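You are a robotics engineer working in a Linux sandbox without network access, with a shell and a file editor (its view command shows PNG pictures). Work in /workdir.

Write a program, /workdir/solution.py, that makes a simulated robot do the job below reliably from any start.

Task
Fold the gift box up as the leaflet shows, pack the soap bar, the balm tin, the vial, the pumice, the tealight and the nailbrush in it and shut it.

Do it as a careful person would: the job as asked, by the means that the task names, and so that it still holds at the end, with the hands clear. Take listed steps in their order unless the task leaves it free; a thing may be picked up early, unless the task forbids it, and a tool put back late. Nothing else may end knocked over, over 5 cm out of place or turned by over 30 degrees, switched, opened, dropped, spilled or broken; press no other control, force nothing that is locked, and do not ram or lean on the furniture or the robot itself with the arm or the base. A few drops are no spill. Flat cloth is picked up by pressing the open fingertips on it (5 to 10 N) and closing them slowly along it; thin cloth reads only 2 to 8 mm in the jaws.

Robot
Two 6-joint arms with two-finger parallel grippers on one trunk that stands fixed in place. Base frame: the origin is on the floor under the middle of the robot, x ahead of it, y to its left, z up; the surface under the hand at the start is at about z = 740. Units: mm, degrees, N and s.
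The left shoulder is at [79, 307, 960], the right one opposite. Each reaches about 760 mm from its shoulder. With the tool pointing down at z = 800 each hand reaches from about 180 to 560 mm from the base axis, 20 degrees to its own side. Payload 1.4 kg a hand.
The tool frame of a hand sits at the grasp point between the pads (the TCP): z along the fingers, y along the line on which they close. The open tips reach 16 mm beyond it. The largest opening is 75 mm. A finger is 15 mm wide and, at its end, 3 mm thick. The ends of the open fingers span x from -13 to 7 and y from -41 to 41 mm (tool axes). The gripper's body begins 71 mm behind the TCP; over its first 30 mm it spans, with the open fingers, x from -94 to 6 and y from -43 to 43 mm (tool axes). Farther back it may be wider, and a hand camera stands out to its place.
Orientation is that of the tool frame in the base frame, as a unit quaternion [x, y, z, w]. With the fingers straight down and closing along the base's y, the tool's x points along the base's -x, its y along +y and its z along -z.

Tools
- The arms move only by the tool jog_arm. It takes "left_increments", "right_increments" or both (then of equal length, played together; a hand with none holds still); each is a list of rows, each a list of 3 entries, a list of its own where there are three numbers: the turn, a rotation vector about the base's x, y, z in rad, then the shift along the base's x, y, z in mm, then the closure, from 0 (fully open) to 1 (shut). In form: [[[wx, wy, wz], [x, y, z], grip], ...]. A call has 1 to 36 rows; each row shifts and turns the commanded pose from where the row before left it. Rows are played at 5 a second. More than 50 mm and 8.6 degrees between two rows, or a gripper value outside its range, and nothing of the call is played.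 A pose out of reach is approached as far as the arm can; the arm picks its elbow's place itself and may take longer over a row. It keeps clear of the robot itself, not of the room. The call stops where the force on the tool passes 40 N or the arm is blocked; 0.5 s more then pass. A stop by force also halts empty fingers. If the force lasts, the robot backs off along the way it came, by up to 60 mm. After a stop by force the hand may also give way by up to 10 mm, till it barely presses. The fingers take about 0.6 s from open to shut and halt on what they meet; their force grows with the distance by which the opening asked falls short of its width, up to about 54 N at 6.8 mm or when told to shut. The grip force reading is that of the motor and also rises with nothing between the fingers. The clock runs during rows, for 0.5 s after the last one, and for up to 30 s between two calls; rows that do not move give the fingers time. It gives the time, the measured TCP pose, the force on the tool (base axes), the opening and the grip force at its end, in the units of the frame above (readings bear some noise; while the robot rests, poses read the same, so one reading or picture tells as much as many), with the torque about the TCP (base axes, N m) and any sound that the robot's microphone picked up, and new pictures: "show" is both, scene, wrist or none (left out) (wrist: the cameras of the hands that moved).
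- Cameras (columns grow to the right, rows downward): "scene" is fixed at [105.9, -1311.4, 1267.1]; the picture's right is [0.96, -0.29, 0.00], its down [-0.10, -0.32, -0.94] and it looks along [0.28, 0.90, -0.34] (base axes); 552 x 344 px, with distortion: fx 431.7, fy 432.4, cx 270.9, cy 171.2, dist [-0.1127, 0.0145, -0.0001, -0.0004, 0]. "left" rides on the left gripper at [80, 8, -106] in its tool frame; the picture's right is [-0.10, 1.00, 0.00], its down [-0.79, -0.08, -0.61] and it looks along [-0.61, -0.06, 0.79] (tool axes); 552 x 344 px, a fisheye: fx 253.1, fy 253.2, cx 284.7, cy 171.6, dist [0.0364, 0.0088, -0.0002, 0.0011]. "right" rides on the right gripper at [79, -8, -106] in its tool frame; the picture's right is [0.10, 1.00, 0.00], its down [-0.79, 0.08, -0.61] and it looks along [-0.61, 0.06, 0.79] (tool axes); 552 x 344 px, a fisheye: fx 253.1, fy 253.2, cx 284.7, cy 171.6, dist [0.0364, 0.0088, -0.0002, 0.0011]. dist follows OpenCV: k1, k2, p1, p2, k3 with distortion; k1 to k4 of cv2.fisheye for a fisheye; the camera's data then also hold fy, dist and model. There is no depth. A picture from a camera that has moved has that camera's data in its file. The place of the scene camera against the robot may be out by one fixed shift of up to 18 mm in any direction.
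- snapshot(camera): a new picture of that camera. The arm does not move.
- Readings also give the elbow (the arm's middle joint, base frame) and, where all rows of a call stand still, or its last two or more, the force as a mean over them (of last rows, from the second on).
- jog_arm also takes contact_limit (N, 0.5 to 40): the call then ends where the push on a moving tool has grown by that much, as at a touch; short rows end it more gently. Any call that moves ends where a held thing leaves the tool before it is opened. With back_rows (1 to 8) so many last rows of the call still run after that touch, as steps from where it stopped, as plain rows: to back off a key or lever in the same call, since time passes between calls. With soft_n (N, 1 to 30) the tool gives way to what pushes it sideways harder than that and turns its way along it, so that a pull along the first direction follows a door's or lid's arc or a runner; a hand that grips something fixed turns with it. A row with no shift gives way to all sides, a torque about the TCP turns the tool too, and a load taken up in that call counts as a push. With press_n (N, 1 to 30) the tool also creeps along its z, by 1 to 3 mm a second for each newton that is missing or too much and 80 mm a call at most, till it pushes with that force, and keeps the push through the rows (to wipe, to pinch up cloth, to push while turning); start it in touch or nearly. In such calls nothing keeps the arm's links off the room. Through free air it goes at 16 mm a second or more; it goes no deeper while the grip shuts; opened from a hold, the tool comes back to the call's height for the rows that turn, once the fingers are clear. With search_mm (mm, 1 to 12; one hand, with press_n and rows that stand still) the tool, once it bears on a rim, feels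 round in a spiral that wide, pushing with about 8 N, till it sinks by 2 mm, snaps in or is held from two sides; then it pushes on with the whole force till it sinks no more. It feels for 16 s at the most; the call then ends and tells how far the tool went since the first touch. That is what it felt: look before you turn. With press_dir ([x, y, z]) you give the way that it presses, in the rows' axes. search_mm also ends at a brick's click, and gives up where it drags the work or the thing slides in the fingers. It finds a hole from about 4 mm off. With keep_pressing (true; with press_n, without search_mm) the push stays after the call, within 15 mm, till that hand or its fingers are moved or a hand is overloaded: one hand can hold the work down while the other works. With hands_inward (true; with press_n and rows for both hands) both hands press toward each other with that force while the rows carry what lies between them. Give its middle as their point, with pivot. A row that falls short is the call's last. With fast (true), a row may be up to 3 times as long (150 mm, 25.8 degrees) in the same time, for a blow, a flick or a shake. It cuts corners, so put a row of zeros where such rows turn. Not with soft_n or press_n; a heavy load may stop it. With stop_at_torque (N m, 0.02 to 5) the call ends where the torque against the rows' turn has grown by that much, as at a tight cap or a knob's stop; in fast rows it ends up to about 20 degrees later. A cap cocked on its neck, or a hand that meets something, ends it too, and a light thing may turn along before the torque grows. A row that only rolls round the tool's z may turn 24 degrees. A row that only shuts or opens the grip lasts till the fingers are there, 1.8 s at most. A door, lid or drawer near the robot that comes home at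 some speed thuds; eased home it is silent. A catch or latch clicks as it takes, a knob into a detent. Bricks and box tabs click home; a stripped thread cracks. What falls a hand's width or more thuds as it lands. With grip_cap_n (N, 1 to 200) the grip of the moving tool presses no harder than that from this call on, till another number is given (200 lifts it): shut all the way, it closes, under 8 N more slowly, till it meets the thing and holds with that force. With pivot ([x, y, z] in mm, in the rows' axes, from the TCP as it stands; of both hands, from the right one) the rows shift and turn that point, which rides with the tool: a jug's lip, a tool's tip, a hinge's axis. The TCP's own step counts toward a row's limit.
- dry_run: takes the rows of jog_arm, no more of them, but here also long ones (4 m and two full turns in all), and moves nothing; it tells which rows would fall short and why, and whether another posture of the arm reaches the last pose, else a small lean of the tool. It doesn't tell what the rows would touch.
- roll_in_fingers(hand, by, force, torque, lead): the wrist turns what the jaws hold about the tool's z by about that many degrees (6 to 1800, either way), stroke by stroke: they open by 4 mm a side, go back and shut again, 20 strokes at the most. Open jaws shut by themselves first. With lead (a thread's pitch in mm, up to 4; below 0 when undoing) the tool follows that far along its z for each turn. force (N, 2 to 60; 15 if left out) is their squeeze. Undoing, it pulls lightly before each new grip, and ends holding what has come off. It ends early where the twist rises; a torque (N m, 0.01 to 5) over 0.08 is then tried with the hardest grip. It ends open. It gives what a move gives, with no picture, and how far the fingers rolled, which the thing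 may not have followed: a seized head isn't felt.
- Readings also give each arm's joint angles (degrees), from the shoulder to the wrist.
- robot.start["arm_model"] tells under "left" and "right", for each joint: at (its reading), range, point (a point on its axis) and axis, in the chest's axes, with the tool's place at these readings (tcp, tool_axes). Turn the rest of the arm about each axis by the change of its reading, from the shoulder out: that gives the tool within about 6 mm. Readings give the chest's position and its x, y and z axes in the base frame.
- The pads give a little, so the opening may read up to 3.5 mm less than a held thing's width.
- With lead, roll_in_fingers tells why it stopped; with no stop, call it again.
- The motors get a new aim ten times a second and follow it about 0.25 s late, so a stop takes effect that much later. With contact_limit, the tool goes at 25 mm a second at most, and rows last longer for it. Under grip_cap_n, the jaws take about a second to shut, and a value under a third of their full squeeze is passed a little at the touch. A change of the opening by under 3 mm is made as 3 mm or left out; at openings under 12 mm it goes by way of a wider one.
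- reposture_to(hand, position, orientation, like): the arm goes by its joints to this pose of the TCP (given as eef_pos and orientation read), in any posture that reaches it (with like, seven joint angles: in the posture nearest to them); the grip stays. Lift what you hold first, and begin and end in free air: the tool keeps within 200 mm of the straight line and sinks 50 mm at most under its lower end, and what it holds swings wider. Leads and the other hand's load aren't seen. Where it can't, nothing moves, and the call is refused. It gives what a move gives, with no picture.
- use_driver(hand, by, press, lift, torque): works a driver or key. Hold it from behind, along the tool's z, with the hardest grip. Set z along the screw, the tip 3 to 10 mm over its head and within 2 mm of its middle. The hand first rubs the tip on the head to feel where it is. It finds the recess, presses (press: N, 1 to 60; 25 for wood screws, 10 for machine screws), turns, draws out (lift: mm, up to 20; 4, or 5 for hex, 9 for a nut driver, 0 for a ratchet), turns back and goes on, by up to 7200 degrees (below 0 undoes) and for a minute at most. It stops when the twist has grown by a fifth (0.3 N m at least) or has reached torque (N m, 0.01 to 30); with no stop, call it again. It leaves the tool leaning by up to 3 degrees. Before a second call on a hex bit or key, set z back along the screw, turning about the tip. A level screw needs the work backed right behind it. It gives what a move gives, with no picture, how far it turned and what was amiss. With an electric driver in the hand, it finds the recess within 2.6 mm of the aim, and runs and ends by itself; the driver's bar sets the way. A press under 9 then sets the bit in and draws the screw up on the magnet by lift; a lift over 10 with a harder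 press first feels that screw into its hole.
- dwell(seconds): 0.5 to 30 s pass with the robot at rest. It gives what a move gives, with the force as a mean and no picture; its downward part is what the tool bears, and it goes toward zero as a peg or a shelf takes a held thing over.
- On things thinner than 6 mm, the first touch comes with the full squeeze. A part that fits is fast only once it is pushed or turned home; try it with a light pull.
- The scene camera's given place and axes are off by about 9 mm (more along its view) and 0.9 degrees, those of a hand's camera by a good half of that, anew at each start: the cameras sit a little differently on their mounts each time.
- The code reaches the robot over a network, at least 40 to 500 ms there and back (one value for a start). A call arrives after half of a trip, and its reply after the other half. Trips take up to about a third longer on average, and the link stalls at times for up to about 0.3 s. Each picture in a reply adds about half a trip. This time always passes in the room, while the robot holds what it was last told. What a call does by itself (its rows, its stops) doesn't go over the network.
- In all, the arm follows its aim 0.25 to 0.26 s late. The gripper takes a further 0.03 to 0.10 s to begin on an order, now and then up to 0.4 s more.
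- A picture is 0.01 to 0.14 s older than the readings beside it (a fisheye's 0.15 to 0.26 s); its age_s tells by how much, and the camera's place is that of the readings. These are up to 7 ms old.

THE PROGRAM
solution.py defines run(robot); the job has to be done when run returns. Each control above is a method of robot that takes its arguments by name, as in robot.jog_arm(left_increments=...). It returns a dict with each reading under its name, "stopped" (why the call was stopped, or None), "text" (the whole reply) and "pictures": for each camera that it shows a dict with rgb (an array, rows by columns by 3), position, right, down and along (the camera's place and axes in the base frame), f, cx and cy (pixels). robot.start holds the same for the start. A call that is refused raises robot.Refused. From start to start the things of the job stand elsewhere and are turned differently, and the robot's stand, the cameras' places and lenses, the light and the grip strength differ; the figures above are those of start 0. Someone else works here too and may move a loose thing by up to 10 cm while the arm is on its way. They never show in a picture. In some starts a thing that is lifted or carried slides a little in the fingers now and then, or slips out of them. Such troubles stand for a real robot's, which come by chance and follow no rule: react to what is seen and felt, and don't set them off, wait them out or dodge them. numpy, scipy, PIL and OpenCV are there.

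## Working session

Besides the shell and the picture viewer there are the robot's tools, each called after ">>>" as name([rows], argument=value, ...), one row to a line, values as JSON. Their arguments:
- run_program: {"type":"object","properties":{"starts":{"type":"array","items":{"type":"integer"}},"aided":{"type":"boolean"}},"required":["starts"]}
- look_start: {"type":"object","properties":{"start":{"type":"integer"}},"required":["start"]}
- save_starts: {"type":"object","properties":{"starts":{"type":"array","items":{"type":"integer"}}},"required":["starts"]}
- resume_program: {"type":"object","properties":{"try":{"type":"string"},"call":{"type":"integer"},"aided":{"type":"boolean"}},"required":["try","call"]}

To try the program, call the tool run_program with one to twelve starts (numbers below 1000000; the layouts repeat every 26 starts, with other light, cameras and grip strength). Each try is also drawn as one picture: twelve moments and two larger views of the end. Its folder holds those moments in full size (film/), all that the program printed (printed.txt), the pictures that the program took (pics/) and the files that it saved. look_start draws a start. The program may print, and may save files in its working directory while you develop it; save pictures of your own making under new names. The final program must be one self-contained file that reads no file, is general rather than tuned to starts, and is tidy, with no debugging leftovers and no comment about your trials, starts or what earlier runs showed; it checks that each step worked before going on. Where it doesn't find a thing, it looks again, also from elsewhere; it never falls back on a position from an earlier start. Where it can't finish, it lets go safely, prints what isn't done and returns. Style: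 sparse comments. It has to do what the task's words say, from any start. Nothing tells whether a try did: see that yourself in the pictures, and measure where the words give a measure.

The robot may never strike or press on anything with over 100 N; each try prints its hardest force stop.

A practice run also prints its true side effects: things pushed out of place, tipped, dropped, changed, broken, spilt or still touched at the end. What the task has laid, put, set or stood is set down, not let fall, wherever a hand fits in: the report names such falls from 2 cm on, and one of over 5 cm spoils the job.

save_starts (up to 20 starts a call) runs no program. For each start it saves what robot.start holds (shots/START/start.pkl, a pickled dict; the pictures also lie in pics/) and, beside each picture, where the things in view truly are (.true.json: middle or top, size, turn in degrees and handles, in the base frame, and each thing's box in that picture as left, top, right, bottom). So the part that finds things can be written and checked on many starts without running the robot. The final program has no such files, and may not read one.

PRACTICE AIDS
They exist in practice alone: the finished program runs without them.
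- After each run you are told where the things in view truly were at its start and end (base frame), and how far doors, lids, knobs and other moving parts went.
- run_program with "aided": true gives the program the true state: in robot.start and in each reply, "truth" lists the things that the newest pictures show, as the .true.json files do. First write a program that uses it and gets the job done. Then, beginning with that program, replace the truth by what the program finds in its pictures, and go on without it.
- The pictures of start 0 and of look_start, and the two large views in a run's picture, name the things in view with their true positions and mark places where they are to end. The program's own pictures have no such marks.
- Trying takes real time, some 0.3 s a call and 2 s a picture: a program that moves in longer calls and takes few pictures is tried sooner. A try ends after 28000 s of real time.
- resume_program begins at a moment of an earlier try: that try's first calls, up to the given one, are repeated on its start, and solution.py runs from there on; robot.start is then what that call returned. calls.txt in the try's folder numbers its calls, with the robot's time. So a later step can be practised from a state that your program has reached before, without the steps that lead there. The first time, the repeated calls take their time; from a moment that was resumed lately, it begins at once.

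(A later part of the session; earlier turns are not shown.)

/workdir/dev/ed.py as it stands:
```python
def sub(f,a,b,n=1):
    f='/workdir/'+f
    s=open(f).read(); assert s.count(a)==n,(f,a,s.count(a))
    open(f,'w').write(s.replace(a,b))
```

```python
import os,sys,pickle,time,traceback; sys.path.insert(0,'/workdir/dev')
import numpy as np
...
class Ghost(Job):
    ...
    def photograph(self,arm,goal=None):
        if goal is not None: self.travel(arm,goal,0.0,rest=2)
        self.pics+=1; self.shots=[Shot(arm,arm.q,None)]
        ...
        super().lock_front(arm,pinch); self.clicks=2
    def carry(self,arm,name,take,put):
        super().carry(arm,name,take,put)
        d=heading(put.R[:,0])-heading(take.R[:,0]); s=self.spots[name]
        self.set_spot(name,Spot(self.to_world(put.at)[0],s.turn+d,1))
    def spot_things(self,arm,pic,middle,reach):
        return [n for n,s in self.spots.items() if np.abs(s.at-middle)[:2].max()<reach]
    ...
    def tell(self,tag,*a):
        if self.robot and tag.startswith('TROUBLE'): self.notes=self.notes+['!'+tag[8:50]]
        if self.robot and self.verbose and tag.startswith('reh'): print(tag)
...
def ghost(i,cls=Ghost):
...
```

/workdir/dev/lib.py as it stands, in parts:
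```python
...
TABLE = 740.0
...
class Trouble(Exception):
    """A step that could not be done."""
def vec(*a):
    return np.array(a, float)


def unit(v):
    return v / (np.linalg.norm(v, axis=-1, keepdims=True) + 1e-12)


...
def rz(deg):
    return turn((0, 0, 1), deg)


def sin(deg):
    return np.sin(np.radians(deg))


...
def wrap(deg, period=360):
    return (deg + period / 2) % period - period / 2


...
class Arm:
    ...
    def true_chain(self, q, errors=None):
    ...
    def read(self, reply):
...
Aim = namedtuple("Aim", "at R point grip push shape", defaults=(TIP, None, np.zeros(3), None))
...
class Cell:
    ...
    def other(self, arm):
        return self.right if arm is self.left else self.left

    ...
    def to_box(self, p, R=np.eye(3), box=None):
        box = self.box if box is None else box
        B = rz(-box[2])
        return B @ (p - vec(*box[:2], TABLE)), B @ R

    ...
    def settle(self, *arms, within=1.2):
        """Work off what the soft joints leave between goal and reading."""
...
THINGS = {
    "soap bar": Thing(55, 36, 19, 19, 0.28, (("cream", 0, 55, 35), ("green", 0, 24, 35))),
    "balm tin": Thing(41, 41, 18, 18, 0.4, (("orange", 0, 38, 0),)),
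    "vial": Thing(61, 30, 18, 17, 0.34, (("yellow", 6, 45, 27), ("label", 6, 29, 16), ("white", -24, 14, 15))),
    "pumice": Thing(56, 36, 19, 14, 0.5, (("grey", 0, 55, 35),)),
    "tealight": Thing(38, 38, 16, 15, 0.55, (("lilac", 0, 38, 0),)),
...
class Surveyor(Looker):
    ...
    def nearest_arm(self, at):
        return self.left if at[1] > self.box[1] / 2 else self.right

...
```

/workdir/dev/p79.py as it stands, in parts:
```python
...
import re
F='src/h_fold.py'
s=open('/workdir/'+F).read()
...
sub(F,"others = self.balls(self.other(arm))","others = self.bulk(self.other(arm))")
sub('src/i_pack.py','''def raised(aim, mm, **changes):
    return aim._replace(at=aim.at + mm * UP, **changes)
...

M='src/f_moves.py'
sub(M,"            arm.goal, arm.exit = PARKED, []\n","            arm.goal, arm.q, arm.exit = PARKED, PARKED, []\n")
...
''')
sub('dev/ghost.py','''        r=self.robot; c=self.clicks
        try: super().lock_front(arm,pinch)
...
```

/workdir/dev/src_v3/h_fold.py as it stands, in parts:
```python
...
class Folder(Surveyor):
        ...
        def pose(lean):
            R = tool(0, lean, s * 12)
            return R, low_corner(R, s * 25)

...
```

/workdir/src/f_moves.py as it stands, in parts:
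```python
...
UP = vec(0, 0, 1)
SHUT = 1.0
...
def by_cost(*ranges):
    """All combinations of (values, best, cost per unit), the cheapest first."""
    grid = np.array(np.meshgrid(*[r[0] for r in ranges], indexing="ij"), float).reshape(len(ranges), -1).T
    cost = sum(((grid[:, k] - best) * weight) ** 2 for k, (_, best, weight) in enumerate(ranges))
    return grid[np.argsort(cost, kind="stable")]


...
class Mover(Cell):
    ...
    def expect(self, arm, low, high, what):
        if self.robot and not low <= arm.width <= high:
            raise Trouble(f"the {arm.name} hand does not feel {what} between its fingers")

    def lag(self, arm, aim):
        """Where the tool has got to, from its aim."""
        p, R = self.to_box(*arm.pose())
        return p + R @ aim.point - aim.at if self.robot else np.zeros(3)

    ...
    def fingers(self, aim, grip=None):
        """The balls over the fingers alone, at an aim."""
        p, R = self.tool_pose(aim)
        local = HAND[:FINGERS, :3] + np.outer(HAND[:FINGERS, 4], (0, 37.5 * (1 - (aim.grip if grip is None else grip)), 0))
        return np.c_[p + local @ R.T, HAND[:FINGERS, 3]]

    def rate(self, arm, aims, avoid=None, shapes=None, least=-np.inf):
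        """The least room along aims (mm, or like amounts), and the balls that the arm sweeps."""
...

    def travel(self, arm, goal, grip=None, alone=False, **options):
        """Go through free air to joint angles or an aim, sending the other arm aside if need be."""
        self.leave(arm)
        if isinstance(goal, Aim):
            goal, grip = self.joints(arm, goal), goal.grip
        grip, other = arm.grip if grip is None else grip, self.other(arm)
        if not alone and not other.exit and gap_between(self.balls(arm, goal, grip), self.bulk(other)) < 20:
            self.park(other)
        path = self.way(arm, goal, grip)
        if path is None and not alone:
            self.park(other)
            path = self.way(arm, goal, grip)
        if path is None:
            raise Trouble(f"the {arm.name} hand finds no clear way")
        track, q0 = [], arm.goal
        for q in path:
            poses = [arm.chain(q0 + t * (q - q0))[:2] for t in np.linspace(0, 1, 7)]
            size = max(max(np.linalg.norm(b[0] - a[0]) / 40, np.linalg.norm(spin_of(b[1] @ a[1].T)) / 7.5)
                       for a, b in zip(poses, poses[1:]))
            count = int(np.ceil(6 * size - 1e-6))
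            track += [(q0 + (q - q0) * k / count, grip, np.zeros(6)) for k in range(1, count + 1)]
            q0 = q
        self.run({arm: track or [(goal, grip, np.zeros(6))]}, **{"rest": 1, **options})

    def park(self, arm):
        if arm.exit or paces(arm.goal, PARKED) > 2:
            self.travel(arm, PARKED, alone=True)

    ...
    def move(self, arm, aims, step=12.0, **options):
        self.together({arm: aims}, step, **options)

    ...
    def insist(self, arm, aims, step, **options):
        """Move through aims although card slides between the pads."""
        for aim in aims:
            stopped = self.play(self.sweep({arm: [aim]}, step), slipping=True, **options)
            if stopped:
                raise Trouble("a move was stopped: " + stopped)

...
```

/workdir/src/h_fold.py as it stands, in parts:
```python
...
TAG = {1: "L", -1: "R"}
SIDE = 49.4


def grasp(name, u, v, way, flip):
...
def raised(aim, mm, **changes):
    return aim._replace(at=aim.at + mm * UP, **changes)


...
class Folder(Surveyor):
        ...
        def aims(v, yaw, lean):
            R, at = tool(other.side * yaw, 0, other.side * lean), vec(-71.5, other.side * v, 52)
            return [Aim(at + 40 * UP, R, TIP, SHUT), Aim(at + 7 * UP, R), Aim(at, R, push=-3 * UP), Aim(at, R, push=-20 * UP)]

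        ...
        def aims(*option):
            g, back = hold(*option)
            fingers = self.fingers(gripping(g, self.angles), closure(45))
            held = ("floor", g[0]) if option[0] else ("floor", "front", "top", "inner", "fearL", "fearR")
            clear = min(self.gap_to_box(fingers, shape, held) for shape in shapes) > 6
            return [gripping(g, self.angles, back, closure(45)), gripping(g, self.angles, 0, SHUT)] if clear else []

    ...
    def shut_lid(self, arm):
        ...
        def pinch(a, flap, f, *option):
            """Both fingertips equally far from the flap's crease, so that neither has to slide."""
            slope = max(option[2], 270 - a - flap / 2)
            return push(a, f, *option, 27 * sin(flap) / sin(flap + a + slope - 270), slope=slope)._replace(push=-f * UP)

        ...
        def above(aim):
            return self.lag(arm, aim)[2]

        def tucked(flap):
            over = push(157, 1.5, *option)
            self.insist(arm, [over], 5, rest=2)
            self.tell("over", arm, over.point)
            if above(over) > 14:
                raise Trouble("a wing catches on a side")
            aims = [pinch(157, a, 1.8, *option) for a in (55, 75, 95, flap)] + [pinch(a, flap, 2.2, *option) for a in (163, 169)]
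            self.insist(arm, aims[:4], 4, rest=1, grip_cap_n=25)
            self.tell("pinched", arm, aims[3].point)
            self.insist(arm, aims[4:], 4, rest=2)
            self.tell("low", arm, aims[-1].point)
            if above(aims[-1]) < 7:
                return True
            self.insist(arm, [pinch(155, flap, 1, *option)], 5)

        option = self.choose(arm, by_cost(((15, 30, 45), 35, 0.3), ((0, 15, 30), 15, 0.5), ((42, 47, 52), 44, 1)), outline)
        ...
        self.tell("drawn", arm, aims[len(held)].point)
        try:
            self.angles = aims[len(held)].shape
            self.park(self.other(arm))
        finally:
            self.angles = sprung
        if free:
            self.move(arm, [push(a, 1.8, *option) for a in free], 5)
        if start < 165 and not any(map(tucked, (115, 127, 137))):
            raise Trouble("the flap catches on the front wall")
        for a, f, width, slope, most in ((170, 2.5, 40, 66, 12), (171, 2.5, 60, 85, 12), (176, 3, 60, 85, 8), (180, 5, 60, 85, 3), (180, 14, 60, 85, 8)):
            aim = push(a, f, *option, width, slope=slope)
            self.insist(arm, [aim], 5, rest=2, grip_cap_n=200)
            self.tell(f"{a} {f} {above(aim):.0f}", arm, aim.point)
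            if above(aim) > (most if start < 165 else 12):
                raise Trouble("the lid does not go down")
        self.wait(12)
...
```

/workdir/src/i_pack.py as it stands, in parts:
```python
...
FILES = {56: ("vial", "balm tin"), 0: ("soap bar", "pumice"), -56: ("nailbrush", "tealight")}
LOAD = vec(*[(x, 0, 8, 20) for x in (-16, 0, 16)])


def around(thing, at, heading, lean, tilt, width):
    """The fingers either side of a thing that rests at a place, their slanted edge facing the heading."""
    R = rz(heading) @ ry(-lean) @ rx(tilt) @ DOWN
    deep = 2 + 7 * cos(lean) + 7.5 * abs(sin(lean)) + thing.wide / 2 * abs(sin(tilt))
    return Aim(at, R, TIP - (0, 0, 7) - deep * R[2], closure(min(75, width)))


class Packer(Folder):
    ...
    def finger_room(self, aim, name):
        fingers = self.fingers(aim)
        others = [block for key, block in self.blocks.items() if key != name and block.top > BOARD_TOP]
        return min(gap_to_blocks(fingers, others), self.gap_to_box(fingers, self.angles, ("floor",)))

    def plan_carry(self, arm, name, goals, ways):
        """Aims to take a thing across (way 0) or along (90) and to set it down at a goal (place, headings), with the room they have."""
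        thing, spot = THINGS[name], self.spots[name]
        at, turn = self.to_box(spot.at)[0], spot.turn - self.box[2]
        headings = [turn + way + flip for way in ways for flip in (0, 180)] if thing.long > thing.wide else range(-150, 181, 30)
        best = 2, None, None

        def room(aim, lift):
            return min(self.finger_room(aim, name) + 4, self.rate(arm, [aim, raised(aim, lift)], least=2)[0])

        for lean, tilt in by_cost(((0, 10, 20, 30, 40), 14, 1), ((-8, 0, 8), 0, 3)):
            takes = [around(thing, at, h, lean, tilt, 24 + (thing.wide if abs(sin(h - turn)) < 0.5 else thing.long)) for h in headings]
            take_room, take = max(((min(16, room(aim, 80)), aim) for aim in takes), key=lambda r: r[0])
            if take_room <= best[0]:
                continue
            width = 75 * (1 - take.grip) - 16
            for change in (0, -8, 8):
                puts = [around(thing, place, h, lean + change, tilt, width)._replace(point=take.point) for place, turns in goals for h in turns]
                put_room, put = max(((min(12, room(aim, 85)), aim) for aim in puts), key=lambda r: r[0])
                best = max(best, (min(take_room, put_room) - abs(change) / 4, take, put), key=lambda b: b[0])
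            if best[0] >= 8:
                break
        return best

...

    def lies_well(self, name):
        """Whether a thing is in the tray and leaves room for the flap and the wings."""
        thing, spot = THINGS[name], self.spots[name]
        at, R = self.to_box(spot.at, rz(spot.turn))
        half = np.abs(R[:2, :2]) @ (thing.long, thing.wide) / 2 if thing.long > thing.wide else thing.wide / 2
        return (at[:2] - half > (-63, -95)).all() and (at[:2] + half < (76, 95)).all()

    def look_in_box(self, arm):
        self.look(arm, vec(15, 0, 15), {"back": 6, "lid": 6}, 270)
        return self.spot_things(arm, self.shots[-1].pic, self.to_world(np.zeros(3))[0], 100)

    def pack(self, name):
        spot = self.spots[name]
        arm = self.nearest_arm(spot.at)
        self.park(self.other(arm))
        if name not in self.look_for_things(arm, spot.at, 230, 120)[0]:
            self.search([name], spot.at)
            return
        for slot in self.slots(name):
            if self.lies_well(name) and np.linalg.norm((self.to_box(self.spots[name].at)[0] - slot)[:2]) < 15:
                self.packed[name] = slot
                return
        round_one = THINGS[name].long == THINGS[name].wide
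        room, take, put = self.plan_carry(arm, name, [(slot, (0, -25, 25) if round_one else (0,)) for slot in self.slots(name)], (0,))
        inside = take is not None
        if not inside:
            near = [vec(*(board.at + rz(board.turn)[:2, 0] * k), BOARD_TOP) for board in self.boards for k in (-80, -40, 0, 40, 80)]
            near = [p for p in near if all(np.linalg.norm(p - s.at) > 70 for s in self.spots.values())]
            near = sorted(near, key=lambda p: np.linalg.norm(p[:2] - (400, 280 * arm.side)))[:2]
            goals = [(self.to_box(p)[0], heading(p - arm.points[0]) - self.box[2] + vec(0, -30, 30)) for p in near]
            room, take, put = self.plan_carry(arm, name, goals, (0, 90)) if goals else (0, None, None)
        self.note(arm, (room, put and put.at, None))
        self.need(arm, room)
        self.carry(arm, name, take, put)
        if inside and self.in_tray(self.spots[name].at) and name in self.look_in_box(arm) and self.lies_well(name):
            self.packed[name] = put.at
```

```bash
cd /workdir; for f in runs/*/log.txt; do n=$(grep -c '^gripped' $f); [ $n -gt 0 ] && echo "$f $n $(awk '/===== 9/,/===== 10/' $f | grep -E '>>|TROUBLE' | cut -c1-110 | head -3 | tr '\n' '|')"; done
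```

```text
runs/059_start13/log.txt 7 
runs/059_start9/log.txt 7 
runs/062_start1/log.txt 6 
runs/062_start24/log.txt 7    >> 360 stopped in row 7 (right hand): the held thing left the tool; the commanded pose is now the measured |TROUBLE a move was stopped: stopped in row 7 (right hand): the held thing left the tool; the commanded pose is|
runs/062_start5/log.txt 6 
runs/066_start17/log.txt 6 
runs/066_start39/log.txt 5 
runs/066_start8/log.txt 4 
runs/066_start81/log.txt 7 
runs/071_start104/log.txt 10 TROUBLE the left hand does not feel the soap bar between its fingers t1442 c668 |TROUBLE the left hand does not feel the soap bar between its fingers t1471 c683 |
runs/071_start109/log.txt 6 
runs/071_start111/log.txt 6 
runs/071_start113/log.txt 5 
runs/071_start115/log.txt 6 
runs/071_start120/log.txt 7 
runs/071_start123/log.txt 7 TROUBLE the right hand does not feel the pumice between its fingers t1077 c449 |
runs/071_start128/log.txt 7 
runs/071_start138/log.txt 7 
runs/071_start28/log.txt 7 
runs/078_start312/log.txt 7 
runs/078_start315/log.txt 7 TROUBLE the left hand cannot reach [237. 333.  88.] of the box t1277 c509 |
runs/078_start319/log.txt 6 
runs/078_start320/log.txt 6 
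runs/078_start321/log.txt 9 TROUBLE the left hand cannot reach [190. 158.  88.] of the box t1342 c560 |TROUBLE the left hand cannot reach [193. 157.  88.] of the box t1370 c575 |TROUBLE the left hand cannot reach [196. 156.  88.] of the box t1398 c590 |
runs/078_start328/log.txt 6 
runs/078_start329/log.txt 6 
runs/078_start330/log.txt 6 
runs/078_start334/log.txt 6 
runs/078_start336/log.txt 6 
runs/079_start339/log.txt 6 
runs/079_start340/log.txt 6 
runs/079_start342/log.txt 6 
runs/079_start344/log.txt 7 
runs/079_start348/log.txt 6 
runs/079_start349/log.txt 6 
runs/079_start350/log.txt 6    >> 454 stopped in row 13 (right hand): the arm was blocked; the commanded pose is now the measured one|TROUBLE a move was stopped: stopped in row 13 (right hand): the arm was blocked; the commanded pose is now the|   >> 497 stopped in row 5 (right hand): the force on the tool passed its limit at 45 N (the readings are from|
runs/079_start352/log.txt 6 
runs/079_start353/log.txt 6 
runs/079_start357/log.txt 6 
runs/079_start358/log.txt 6 
runs/079_start359/log.txt 9 TROUBLE the right hand does not feel the pumice between its fingers t979 c424 |TROUBLE the right hand does not feel the pumice between its fingers t1006 c439 |TROUBLE the right hand does not feel the pumice between its fingers t1033 c454 |
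```

```bash
cd /workdir; awk '/===== 9/,/===== 10/' runs/062_start24/log.txt | cut -c1-200 | grep -B6 -A14 '>> 360'; echo; awk '/===== 9/,/===== 10/' runs/079_start344/log.txt | cut -c1-200 | grep -vE '^ saw|^around'; awk '/===== 9/,/===== 10/' runs/078_start321/log.txt | cut -c1-200 | grep -B7 -A9 TROUBLE | head -50
```

```text
===== 9 pack the things
 spotted 351 right pumi[531,-530,748 166 0.59]d13,7 teal[461,-479,748 0 0.62]d2,-3 nail[401,-417,748 52 0.76]d1,-2 | not soap0.00 balm0.01 vial0.02
 plan right [-22, -56, 3] None 12
 spotted 353 right teal[462,-479,748 0 0.60]d3,-3 nail[401,-419,748 50 0.71]d1,-4 | not soap0.00 balm0.01 vial0.02 pumi0.04
around nailbrush t884 c358 r tip[84,-373,9] lag[-0,0,1] P[0.3,-0.1,-0.8] w52.1 back=32
gripped t888 c359 r tip[83,-373,7] lag[-1,-0,-1] P[0.2,0.1,0.1] w27.5 
   >> 360 stopped in row 7 (right hand): the held thing left the tool; the commanded pose is now the measured one
TROUBLE a move was stopped: stopped in row 7 (right hand): the held thing left the tool; the commanded pose is now the measured one t890 c360 
 spotted 362 right pumi[528,-533,748 126 0.61]d10,4 nail[390,-422,748 56 0.76]d1,-3 | not soap0.00 balm0.03 vial0.02 teal0.14
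 plan right [-22, -56, 3] None 12
 spotted 364 right teal[462,-479,748 0 0.63]d3,-3 nail[391,-423,748 56 0.69]d2,-4 | not soap0.00 balm0.01 vial0.02 pumi0.04
around nailbrush t904 c368 r tip[73,-376,8] lag[-2,1,-0] P[-0.1,-0.0,-0.2] w51.0 
gripped t907 c369 r tip[72,-376,6] lag[-2,1,-2] P[-0.1,0.2,0.7] w27.5 
down t920 c376 r tip[-25,-57,1] lag[-3,-1,-2] P[0.3,0.0,-0.6] w27.5 inner=92
 saw 381 right 334,-43,-3 d-2.3,-2.7,0.4 n153 0.80 back=33±1.2(32) lid=10±1.5(11)
 spotted 381 right nail[307,-100,743 -4 0.49]d-2,-2 | not soap0.00 balm0.00 vial0.01 pumi0.05 teal0.04
 spotted 383 right pumi[520,-537,748 38 0.78]d2,-0 teal[460,-476,748 0 0.67]d1,-0 | not soap0.00 balm0.01 vial0.04 nail0.17
 plan right [40, -56, 3] None 10
 spotted 385 right pumi[519,-540,748 36 0.76]d1,-3 teal[459,-478,748 0 0.78]d-0,-2 | not soap0.00 balm0.00 vial0.05 nail0.23
around tealight t944 c390 r tip[143,-429,9] lag[-2,-0,1] P[0.5,0.1,-1.0] w61.9 
gripped t948 c391 r tip[144,-430,7] lag[-1,-0,-1] P[-0.0,0.2,0.2] w37.0 

===== 9 pack the things
 spotted 362 right nail[443,-231,748 82 0.70]d2,2 teal[526,-253,748 0 0.88]d3,1 | not soap0.05 balm0.23 vial0.16 pumi0.24
 plan right [-22, -56, 3] None 12
 spotted 365 right nail[444,-230,748 82 0.73]d3,3 | not soap0.06 balm0.19 vial0.16 pumi0.19 teal0.06
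gripped t866 c371 r tip[108,-229,6] lag[-1,-0,-2] P[-0.2,0.1,1.1] w27.3 
down t876 c375 r tip[-24,-58,1] lag[-3,-2,-2] P[0.0,-0.1,0.1] w27.3 
 spotted 381 right nail[310,-59,743 0 0.67]d-1,1 | not soap0.05 balm0.04 vial0.09 pumi0.18 teal0.11
 spotted 384 right teal[526,-252,748 0 0.93]d3,2 pumi[609,-274,748 68 0.66]d4,2 | not soap0.09 balm0.22 vial0.20 nail0.38
 plan right [40, -56, 3] None 10
 spotted 387 right teal[525,-252,748 0 0.92]d2,2 | not soap0.08 balm0.21 vial0.18 pumi0.15 nail0.29
gripped t909 c393 r tip[191,-250,6] lag[-2,-1,-2] P[-0.0,0.3,0.1] w37.1 
down t920 c400 r tip[35,-60,0] lag[-5,-4,-3] P[0.2,0.1,-0.9] w37.1 
 spotted 406 right nail[310,-56,743 0 0.68]d-1,2 teal[369,-60,743 0 0.89]d-1,2 | not soap0.04 balm0.04 vial0.12 pumi0.16
 spotted 409 right pumi[607,-273,748 66 0.79]d2,3 | not soap0.08 balm0.25 vial0.18 teal0.08 nail0.24
 plan right [34, 0, 3] None 12
 spotted 412 right pumi[608,-273,748 66 0.76]d3,3 | not soap0.06 balm0.18 vial0.19 teal0.16 nail0.32
gripped t952 c416 r tip[276,-270,7] lag[-0,0,-1] P[-0.1,0.0,-0.3] w35.7 
down t965 c423 r tip[29,-5,0] lag[-5,-5,-3] P[0.3,-0.2,-0.7] w35.7 
 spotted 429 right nail[311,-58,743 0 0.68]d0,0 teal[370,-62,743 0 0.88]d0,0 pumi[363,-6,743 0 0.78]d0,0 | not soap0.04 balm0.03 vial0.15
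 spotted 433 left vial[479,295,748 294 0.64]d1,2 balm[557,332,748 0 0.66]d2,5 | not soap0.08 pumi0.22 teal0.13 nail0.35
 plan left [-23, 56, 3] None 12
 spotted 436 left vial[480,295,748 292 0.57]d2,2 | not soap0.04 balm0.19 pumi0.18 teal0.12 nail0.20
gripped t998 c439 l tip[139,298,7] lag[-1,1,-1] P[0.1,-0.0,0.3] w29.7 
down t1009 c446 l tip[-26,61,1] lag[-3,5,-2] P[0.0,-0.1,-0.8] w29.7 
 spotted 452 left vial[312,62,743 0 0.62]d1,3 pumi[362,-3,743 -2 0.80]d-1,3 teal[370,-60,743 0 0.88]d0,2 nail[311,-56,743 -2 0.54]d0,2 | not soap0.05 balm0.07
 spotted 455 left soap[635,364,748 118 0.69]d2,3 balm[558,329,748 0 0.62]d3,2 | not vial0.24 pumi0.36 teal0.24 nail0.38
 plan left [39, 56, 3] None 10
 spotted 458 left soap[632,365,748 118 0.47]d-1,4 balm[557,330,748 0 0.55]d2,3 | not vial0.11 pumi0.13 teal0.16 nail0.17
gripped t1043 c464 l tip[216,330,7] lag[-0,0,-1] P[0.4,0.0,-1.0] w39.5 
down t1056 c470 l tip[35,61,1] lag[-3,5,-2] P[0.4,-0.4,-1.8] w39.5 
 spotted 476 left balm[371,65,743 0 0.75]d-0,4 vial[312,63,743 0 0.63]d1,4 pumi[362,-2,743 -2 0.80]d-1,4 teal[370,-59,743 0 0.88]d-0,3 nail[312,-55,743 -2 0.59]d1,3 | not soap0.05
 spotted 479 left soap[634,363,748 118 0.72]d1,2 | not balm0.23 vial0.15 pumi0.19 teal0.06 nail0.25
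 plan left [147, 294, 8] None 12
 spotted 482 left soap[634,365,748 118 0.67]d1,4 | not balm0.22 vial0.17 pumi0.18 teal0.06 nail0.24
gripped t1090 c487 l tip[294,366,8] lag[1,1,-0] P[0.2,0.1,-0.8] w54.6 
down t1100 c493 l tip[142,294,7] lag[-5,1,-1] P[1.3,0.2,-2.7] w54.6 
 spotted 499 left soap[479,296,748 90 0.77]d-1,4 | not balm0.24 vial0.17 pumi0.25 teal0.14 nail0.28
 plan left [-29, 0, 3] None 11
 spotted 502 left soap[481,295,748 90 0.72]d1,3 | not balm0.23 vial0.17 pumi0.21 teal0.19 nail0.20
gripped t1125 c508 l tip[143,294,8] lag[1,1,-0] P[0.2,-0.0,-0.8] w35.7 
down t1137 c515 l tip[-31,3,1] lag[-2,3,-2] P[0.0,-0.2,-0.7] w35.7 
 spotted 521 left soap[305,8,743 0 0.73]d0,4 balm[370,64,743 0 0.76]d-1,3 vial[312,62,743 0 0.62]d1,3 teal[370,-60,743 0 0.88]d0,2 pumi[363,-3,743 -2 0.79]d0,3 nail[311,-55,743 -2 0.57]d0,3 | not 
CHECKPOINT 09 call 521
cpu 37 angles front=89 top=90 inner=90 back=35 lid=8 flap=79 sideL=89 fearL=90 bearL=90 wingL=87 sideR=89 fearR=90 bearR=87 wingR=87
===== 10 shut the lid
 saw 548 left 325,-31,-5 d1.5,3.0,-1.6 n114 0.85 back=33±1.3(34) lid=11±1.8
 spotted 548 left soap[293,-24,743 -4 0.74]d2,4 balm[362,26,743 0 0.79]d3,2 teal[355,-96,743 0 0.89]d1,1 pumi[355,-39,743 -6 0.80]d1,3 nail[293,-87,743 172 0.37]d0,6 | not vial0.12
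 spotted 551 left vial[523,113,748 56 0.55]d8,0 | not soap0.07 balm0.26 pumi0.26 teal0.13 nail0.28
 plan left [-23, 56, 3] None 8
 spotted 554 left vial[528,111,748 64 0.60]d13,-2 | not soap0.06 balm0.17 pumi0.21 teal0.06 nail0.28
around vial t1339 c559 l tip[190,159,8] lag[-1,1,-0] P[-0.3,-0.5,-0.1] w53.7 
gripped t1342 c560 l tip[190,159,8] lag[-1,1,-0] P[0.5,-0.4,-1.4] w29.6 
TROUBLE the left hand cannot reach [190. 158.  88.] of the box t1342 c560 
 spotted 566 left vial[524,111,748 48 0.53]d7,-1 | not soap0.07 balm0.28 pumi0.27 teal0.19 nail0.28
 plan left [-23, 56, 3] None 12
 spotted 569 left vial[530,110,748 54 0.63]d13,-2 | not soap0.06 balm0.15 pumi0.18 teal0.09 nail0.29
around vial t1366 c574 l tip[190,158,8] lag[-3,1,-0] P[-0.0,-0.2,-0.7] w53.7 
gripped t1370 c575 l tip[192,157,7] lag[-1,1,-1] P[-0.3,0.1,-1.0] w29.6 
TROUBLE the left hand cannot reach [193. 157.  88.] of the box t1370 c575 
 spotted 581 left vial[526,112,748 40 0.56]d8,1 | not soap0.08 balm0.29 pumi0.25 teal0.16 nail0.31
 plan left [-23, 56, 3] None 11
 spotted 584 left vial[533,109,748 46 0.64]d15,-2 | not soap0.05 balm0.20 pumi0.25 teal0.16 nail0.28
around vial t1395 c589 l tip[193,157,8] lag[-2,1,-0] P[-0.3,0.2,0.7] w53.7 
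gripped t1398 c590 l tip[195,156,8] lag[-1,0,-0] P[-0.1,0.1,-0.5] w29.6 
TROUBLE the left hand cannot reach [196. 156.  88.] of the box t1398 c590 
 spotted 596 left vial[528,110,748 34 0.56]d9,-0 | not soap0.09 balm0.31 pumi0.24 teal0.20 nail0.33
 plan left [-23, 56, 3] None 11
 spotted 599 left vial[529,109,748 40 0.64]d10,-1 | not soap0.05 balm0.28 pumi0.28 teal0.10 nail0.26
around vial t1422 c602 l tip[189,158,9] lag[-2,2,1] P[0.4,-0.3,-1.1] w53.7 
gripped t1426 c603 l tip[190,157,8] lag[-1,1,0] P[0.4,-0.2,-1.7] w30.6 
down t1436 c608 l tip[-27,60,1] lag[-4,4,-2] P[0.3,-0.0,-1.4] w30.6 
 saw 614 left 325,-31,-4 d1.5,3.4,-1.5 n113 0.86 back=33±1.3(34) lid=11±1.9
 spotted 614 left soap[293,-25,743 -4 0.74]d2,3 balm[362,25,743 0 0.77]d3,1 vial[302,30,743 -6 0.60]d4,3 teal[355,-96,743 0 0.90]d1,1 pumi[355,-40,743 -4 0.80]d1,2 nail[293,-88,743 172 0.37]d0,5 | not
CHECKPOINT 09 call 614
```

```bash
cd /workdir/dev; cp -r ../src ../src_079; cat > p80.py <<'EOF'
from ed import sub
f='src/i_pack.py'
sub(f,'''LOAD = vec(*[(x, 0, 8, 20) for x in (-16, 0, 16)])
''','''# Balls over a carried thing, and under it for the arm's sag.
LOAD = vec(*[(x, 0, z, 20) for x in (-16, 0, 16) for z in (8, 24)])
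''')
sub(f,'''    def plan_carry(self, arm, name, goals, ways):
        """Aims to take a thing across (way 0) or along (90) and to set it down at a goal (place, headings), with the room they have."""
''','''    def withdrawn(self, arm, aim, mm, **changes):
        """An aim raised and, if it is far out, drawn toward the shoulder so that the elbow stays bent."""
        out = (aim.at - self.to_box(arm.points[0])[0]) * (1, 1, 0)
        return aim._replace(at=aim.at + mm * UP - unit(out) * np.clip(0.4 * (np.linalg.norm(out) - 420), 0, 40), **changes)

    def plan_carry(self, arm, name, goals, ways):
        """To take a thing across (way 0) or along (90) to a goal (place, headings): the room, both aims and the size in the fingers."""
''')
sub(f,'''        best = 2, None, None

        def room(aim, lift):
            return min(self.finger_room(aim, name) + 4, self.rate(arm, [aim, raised(aim, lift)], least=2)[0])

        for lean, tilt in by_cost(((0, 10, 20, 30, 40), 14, 1), ((-8, 0, 8), 0, 3)):
            takes = [around(thing, at, h, lean, tilt, 24 + (thing.wide if abs(sin(h - turn)) < 0.5 else thing.long)) for h in headings]
            take_room, take = max(((min(16, room(aim, 80)), aim) for aim in takes), key=lambda r: r[0])
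            if take_room <= best[0]:
                continue
            width = 75 * (1 - take.grip) - 16
            for change in (0, -8, 8):
                puts = [around(thing, place, h, lean + change, tilt, width)._replace(point=take.point) for place, turns in goals for h in turns]
                put_room, put = max(((min(12, room(aim, 85)), aim) for aim in puts), key=lambda r: r[0])
                best = max(best, (min(take_room, put_room) - abs(change) / 4, take, put), key=lambda b: b[0])
''','''        sizes = [thing.wide if abs(sin(h - turn)) < 0.5 else thing.long for h in headings]
        best = 2, None, None, None

        def room(aim, lift):
            return min(self.finger_room(aim, name) + 4, self.rate(arm, [aim, raised(aim, lift), self.withdrawn(arm, aim, lift)], least=2)[0])

        for lean, tilt in by_cost(((0, 10, 20, 30, 40), 14, 1), ((-8, 0, 8), 0, 3)):
            takes = [around(thing, at, h, lean, tilt, size + 24) for h, size in zip(headings, sizes)]
            take_room, take, size = max(((min(16, room(aim, 80)), aim, size) for aim, size in zip(takes, sizes)), key=lambda r: r[0])
            if take_room <= best[0]:
                continue
            for change in (0, -8, 8):
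                puts = [around(thing, place, h, lean + change, tilt, size + 8)._replace(point=take.point) for place, turns in goals for h in turns]
                put_room, put = max(((min(12, room(aim, 85)), aim) for aim in puts), key=lambda r: r[0])
                best = max(best, (min(take_room, put_room) - abs(change) / 4, take, put, size), key=lambda b: b[0])
''')
s=open('/workdir/'+f).read()
a=s.index('    def carry(self'); b=s.index('    def lies_well')
s=s[:a]+'''    def set_down(self, arm, name, aim, size):
        """Carry what the hand holds to an aim, and let go once it stands there."""
        try:
            arm.load = LOAD
            self.travel(arm, self.withdrawn(arm, aim, 85, grip=SHUT), pace=0.6)
            arm.load = LOAD[:0]
            self.expect(arm, size - 7, size + 4, "the " + name)
            self.move(arm, [raised(aim, 30, grip=SHUT)], 10, rest=1)
            self.settle(arm)
            self.insist(arm, [aim._replace(grip=SHUT, push=-1.5 * UP)], 5, rest=2)
            self.tell("down", arm, aim.point)
        finally:
            p, R = arm.pose()
            self.spots[name] = self.spots[name]._replace(at=vec(*(p + R @ aim.point)[:2], TABLE))
        if self.lag(arm, aim)[2] > 9:
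            raise Trouble(f"something is in the way of the {name}")
        self.move(arm, [aim], rest=3, grip_cap_n=200)

    def carry(self, arm, name, take, put, size):
        """Take a thing if it still lies where it was seen, and set it down; after trouble on the way it is put back."""
        thing, before = THINGS[name], self.spots[name]
        self.travel(arm, self.withdrawn(arm, take, 70))
        if name not in self.spot_things(arm, self.photograph(arm), before.at, 60):
            hidden, self.hidden_at = np.linalg.norm(before.at - self.hidden_at) < 12, before.at
            if not hidden:
                return
        shift = rz(-self.box[2]) @ (self.spots[name].at - before.at)
        if np.linalg.norm(shift) > 15 or thing.long > thing.wide and abs(wrap(self.spots[name].turn - before.turn, 180)) > 10:
            return
        take = take._replace(at=take.at + shift)
        self.move(arm, [raised(take, 28)], 12, rest=1)
        self.settle(arm)
        self.move(arm, [take], 6, rest=1)
        self.tell("around " + name, arm, take.point)
        self.move(arm, [take._replace(grip=SHUT)], rest=6, grip_cap_n=14)
        self.tell("gripped", arm, take.point)
        on_its_side = abs(arm.width - thing.high) < 2.5
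        size = thing.high if on_its_side else size
        self.expect(arm, size - 7, size + 4, "the " + name)
        del self.blocks[name]
        try:
            self.move(arm, [raised(take, 28, grip=SHUT), self.withdrawn(arm, take, 75, grip=SHUT)], 10, rest=2)
            self.tell("lifted", arm, take.point)
            self.set_down(arm, name, put, size)
        except Trouble:
            if size - 7 < arm.width < size + 4:
                p, R = self.to_box(*arm.true_chain(arm.goal)[:2])
                with suppress(Trouble):
                    self.move(arm, [self.withdrawn(arm, Aim(p * (1, 1, 0), R, np.zeros(3), SHUT), max(120, p[2] + 20))], 8, rest=2)
                self.set_down(arm, name, take, size)
            raise
        self.move(arm, [raised(put, 28)], 6)
        self.move(arm, [self.withdrawn(arm, put, 85)], 16)

'''+s[b:]
open('/workdir/'+f,'w').write(s)
sub(f,'''        spot = self.spots[name]
        arm = self.nearest_arm(spot.at)
        self.park(self.other(arm))
''','''        arm = self.nearest_arm(self.spots[name].at)
        self.park(self.other(arm))
        if self.upset:
            self.look_in_box(arm)
        spot = self.spots[name]
''')
sub(f,'room, take, put = self.plan_carry(arm, name, [(slot','room, take, put, size = self.plan_carry(arm, name, [(slot')
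sub(f,'room, take, put = self.plan_carry(arm, name, goals, (0, 90)) if goals else (0, None, None)','room, take, put, size = self.plan_carry(arm, name, goals, (0, 90)) if goals else (0, None, None, None)')
sub(f,'self.carry(arm, name, take, put)','self.carry(arm, name, take, put, size)')
f='src/f_moves.py'
sub(f,'def travel(self, arm, goal, grip=None, alone=False, **options):','def travel(self, arm, goal, grip=None, alone=False, pace=1.0, **options):')
sub(f,'count = int(np.ceil(6 * size - 1e-6))','count = int(np.ceil(6 * size / pace - 1e-6))')
f='src/h_fold.py'
sub(f,'''            self.insist(arm, aims[4:], 4, rest=2)
            self.tell("low", arm, aims[-1].point)
            if above(aims[-1]) < 7:
                return True
            self.insist(arm, [pinch(155, flap, 1, *option)], 5)
''','''            for stage in aims[4:], [pinch(169, flap + 20, 4, *option)]:
                self.insist(arm, stage, 4, rest=2)
                self.tell("low", arm, stage[-1].point)
                if above(stage[-1]) < 7:
                    return True
            self.insist(arm, [pinch(155, flap, 1, *option)], 5)
''')
sub(f,'any(map(tucked, (115, 127, 137)))','any(map(tucked, TUCKS))')
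sub(f,'SIDE = 49.4\n','SIDE = 49.4\nTUCKS = 115, 125\n')
sub('dev/ghost.py','''    def carry(self,arm,name,take,put):
        super().carry(arm,name,take,put)''','''    def lag(self,*a): return np.zeros(3)
    def carry(self,arm,name,take,put,size):
        super().carry(arm,name,take,put,size)''')
EOF
python p80.py; cd ..; python dev/build.py dev/e0.py; cat dev/gs.py dev/gr.py
```

```text
import sys; sys.path.insert(0,'/workdir/dev')
from ghost import *
survey([int(a) for a in sys.argv[3:]] or range(26),int(sys.argv[1]),int(sys.argv[2]))
"""ghost from a state file: gr.py state first last [python statement]"""
import sys; sys.path.insert(0,'/workdir/dev')
import v1, ghost, lib
from ghost import *
def from_state(path):
    s=v1.load(path); c=Ghost.__new__(Ghost); c.__dict__.update(s.__dict__); c.robot=object()
    for a in c.arms.values(): a.__class__=lib.Arm
    c.blocks={k:(lib.TRUNK if k=='trunk' else lib.Block(*b)) for k,b in c.blocks.items()}
    return c
if __name__=='__main__':
    c=from_state(sys.argv[1]); res='ok'; t=time.time()
    if len(sys.argv)>4: exec(sys.argv[4])
    try:
        for k,(n,f) in enumerate(STEPS.items()):
            if int(sys.argv[2])<=k<=int(sys.argv[3]): c.notes=c.notes+[f'|{k}']; f(c)
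    except Trouble as e: res='FAIL '+str(e)
    print(res,f'cpu{time.time()-t:.0f}',' '.join(c.notes))
```

```bash
cd /workdir; export OMP_NUM_THREADS=1; (python dev/ghost.py 12 21 23 3 > tmp/g1.txt 2>&1 &) ; python dev/ghost.py 25 6 9 17 > tmp/g2.txt 2>&1; sleep 20; cat tmp/g1.txt tmp/g2.txt | cut -c1-420
```

```text
12 [364. -45.  11.] ok 902s p36 cpu30 |1 r11 r0 l15 l0 |2 slide[350  0  0] l12 l12 r152 r12 l152 slide[370  0  0] l12 l12 r81 r148 r12 l81 l148 |3 l12 |4 r11 l20 |5 l12 |6 slide[340  0  0] l12 r18 l17 |7 r8 l14 l8 r14 |8 r38 l14 |9 r12 r12 r12 l12 l10 l8 |10 r21 l16
21 [390. -24.  14.] ok 949s p40 cpu28 |1 r11 r0 l15 l0 |2 slide[350  0  0] l12 l12 r152 r12 l152 slide[380  0  0] l12 l12 r81 r148 r12 l81 l148 |3 l12 |4 r11 l22 |5 l12 |6 slide[340  0  0] l12 r18 l23 |7 r8 l14 l8 r14 |8 r38 l14 |9 r12 r10 r12 r12 l12 l10 l12 l12 |10 r21 l22
23 [365.  58. -14.] ok 891s p36 cpu28 |1 r11 r0 l15 l0 |2 slide[350 10  0] l12 l12 r154 r12 l147 slide[370  0  0] l12 l12 r81 r148 r12 l81 l148 |3 l12 |4 r11 l20 |5 l12 |6 slide[340  0  0] l12 r17 l23 |7 r8 l14 l8 r14 |8 r38 l14 |9 r12 r10 r12 l12 l10 l12 |10 r21 l22
3 [342.  39.  22.] ok 904s p36 cpu31 |1 r10 r0 l15 l0 |2 slide[350  0  0] l12 l12 r152 r12 l152 slide[370  0  0] l12 l12 r81 r148 r12 l81 l148 |3 l12 |4 r11 l20 |5 l12 |6 slide[340  0  0] l12 r16 l23 |7 r8 l14 l8 r14 |8 r38 l14 |9 r12 r10 r12 l8 l12 l12 |10 r21 l22
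25 [362. -16.  17.] ok 902s p36 cpu30 |1 r11 r0 l15 l0 |2 slide[350  0  0] l12 l12 r152 r12 l152 slide[380  0  0] l12 l12 r81 r148 r12 l81 l148 |3 l12 |4 r11 l22 |5 l12 |6 slide[340  0  0] l12 r18 l23 |7 r8 l14 l8 r14 |8 r38 l13 |9 r12 r10 r12 l12 l12 l11 |10 r21 l22
6 [379.   0. -10.] ok 930s p38 cpu32 |1 r11 r0 l15 l0 |2 slide[350  0  0] l12 l12 r152 r12 l152 slide[380  0  0] l12 l12 r81 r148 r12 l81 l148 |3 l12 |4 r11 l21 |5 l12 |6 slide[340  0  0] l12 r17 l23 |7 r8 l14 l8 r14 |8 r38 l14 |9 r12 r10 r10 l12 l10 l12 l12 |10 r21 l22
9 [ 317. -169.   -9.] ok 941s p36 cpu48 |1 r11 r0 l15 l0 |2 slide[350 -70 -10] l12 l12 r154 r12 l141 l152 l12 r76 r144 r12 l81 l147 |3 l12 |4 l15 r24 |5 l12 |6 slide[330 -40  5] l12 r22 l21 |7 slide[340 -30  0] l12 r9 l17 l8 r26 |8 r36 l14 |9 r12 r10 r12 l8 l12 l12 |10 r21 l22
17 [390.  77.   4.] ok 902s p36 cpu21 |1 r11 r0 l15 l0 |2 slide[350  0  0] l12 l12 r152 r12 l152 slide[370  0  0] l12 l12 r81 r148 r12 l81 l148 |3 l12 |4 r11 l20 |5 l12 |6 slide[340  0  0] l12 r17 l23 |7 r8 l14 l8 r14 |8 r38 l14 |9 r12 r12 r10 l12 l10 l8 |10 r21 l22
```

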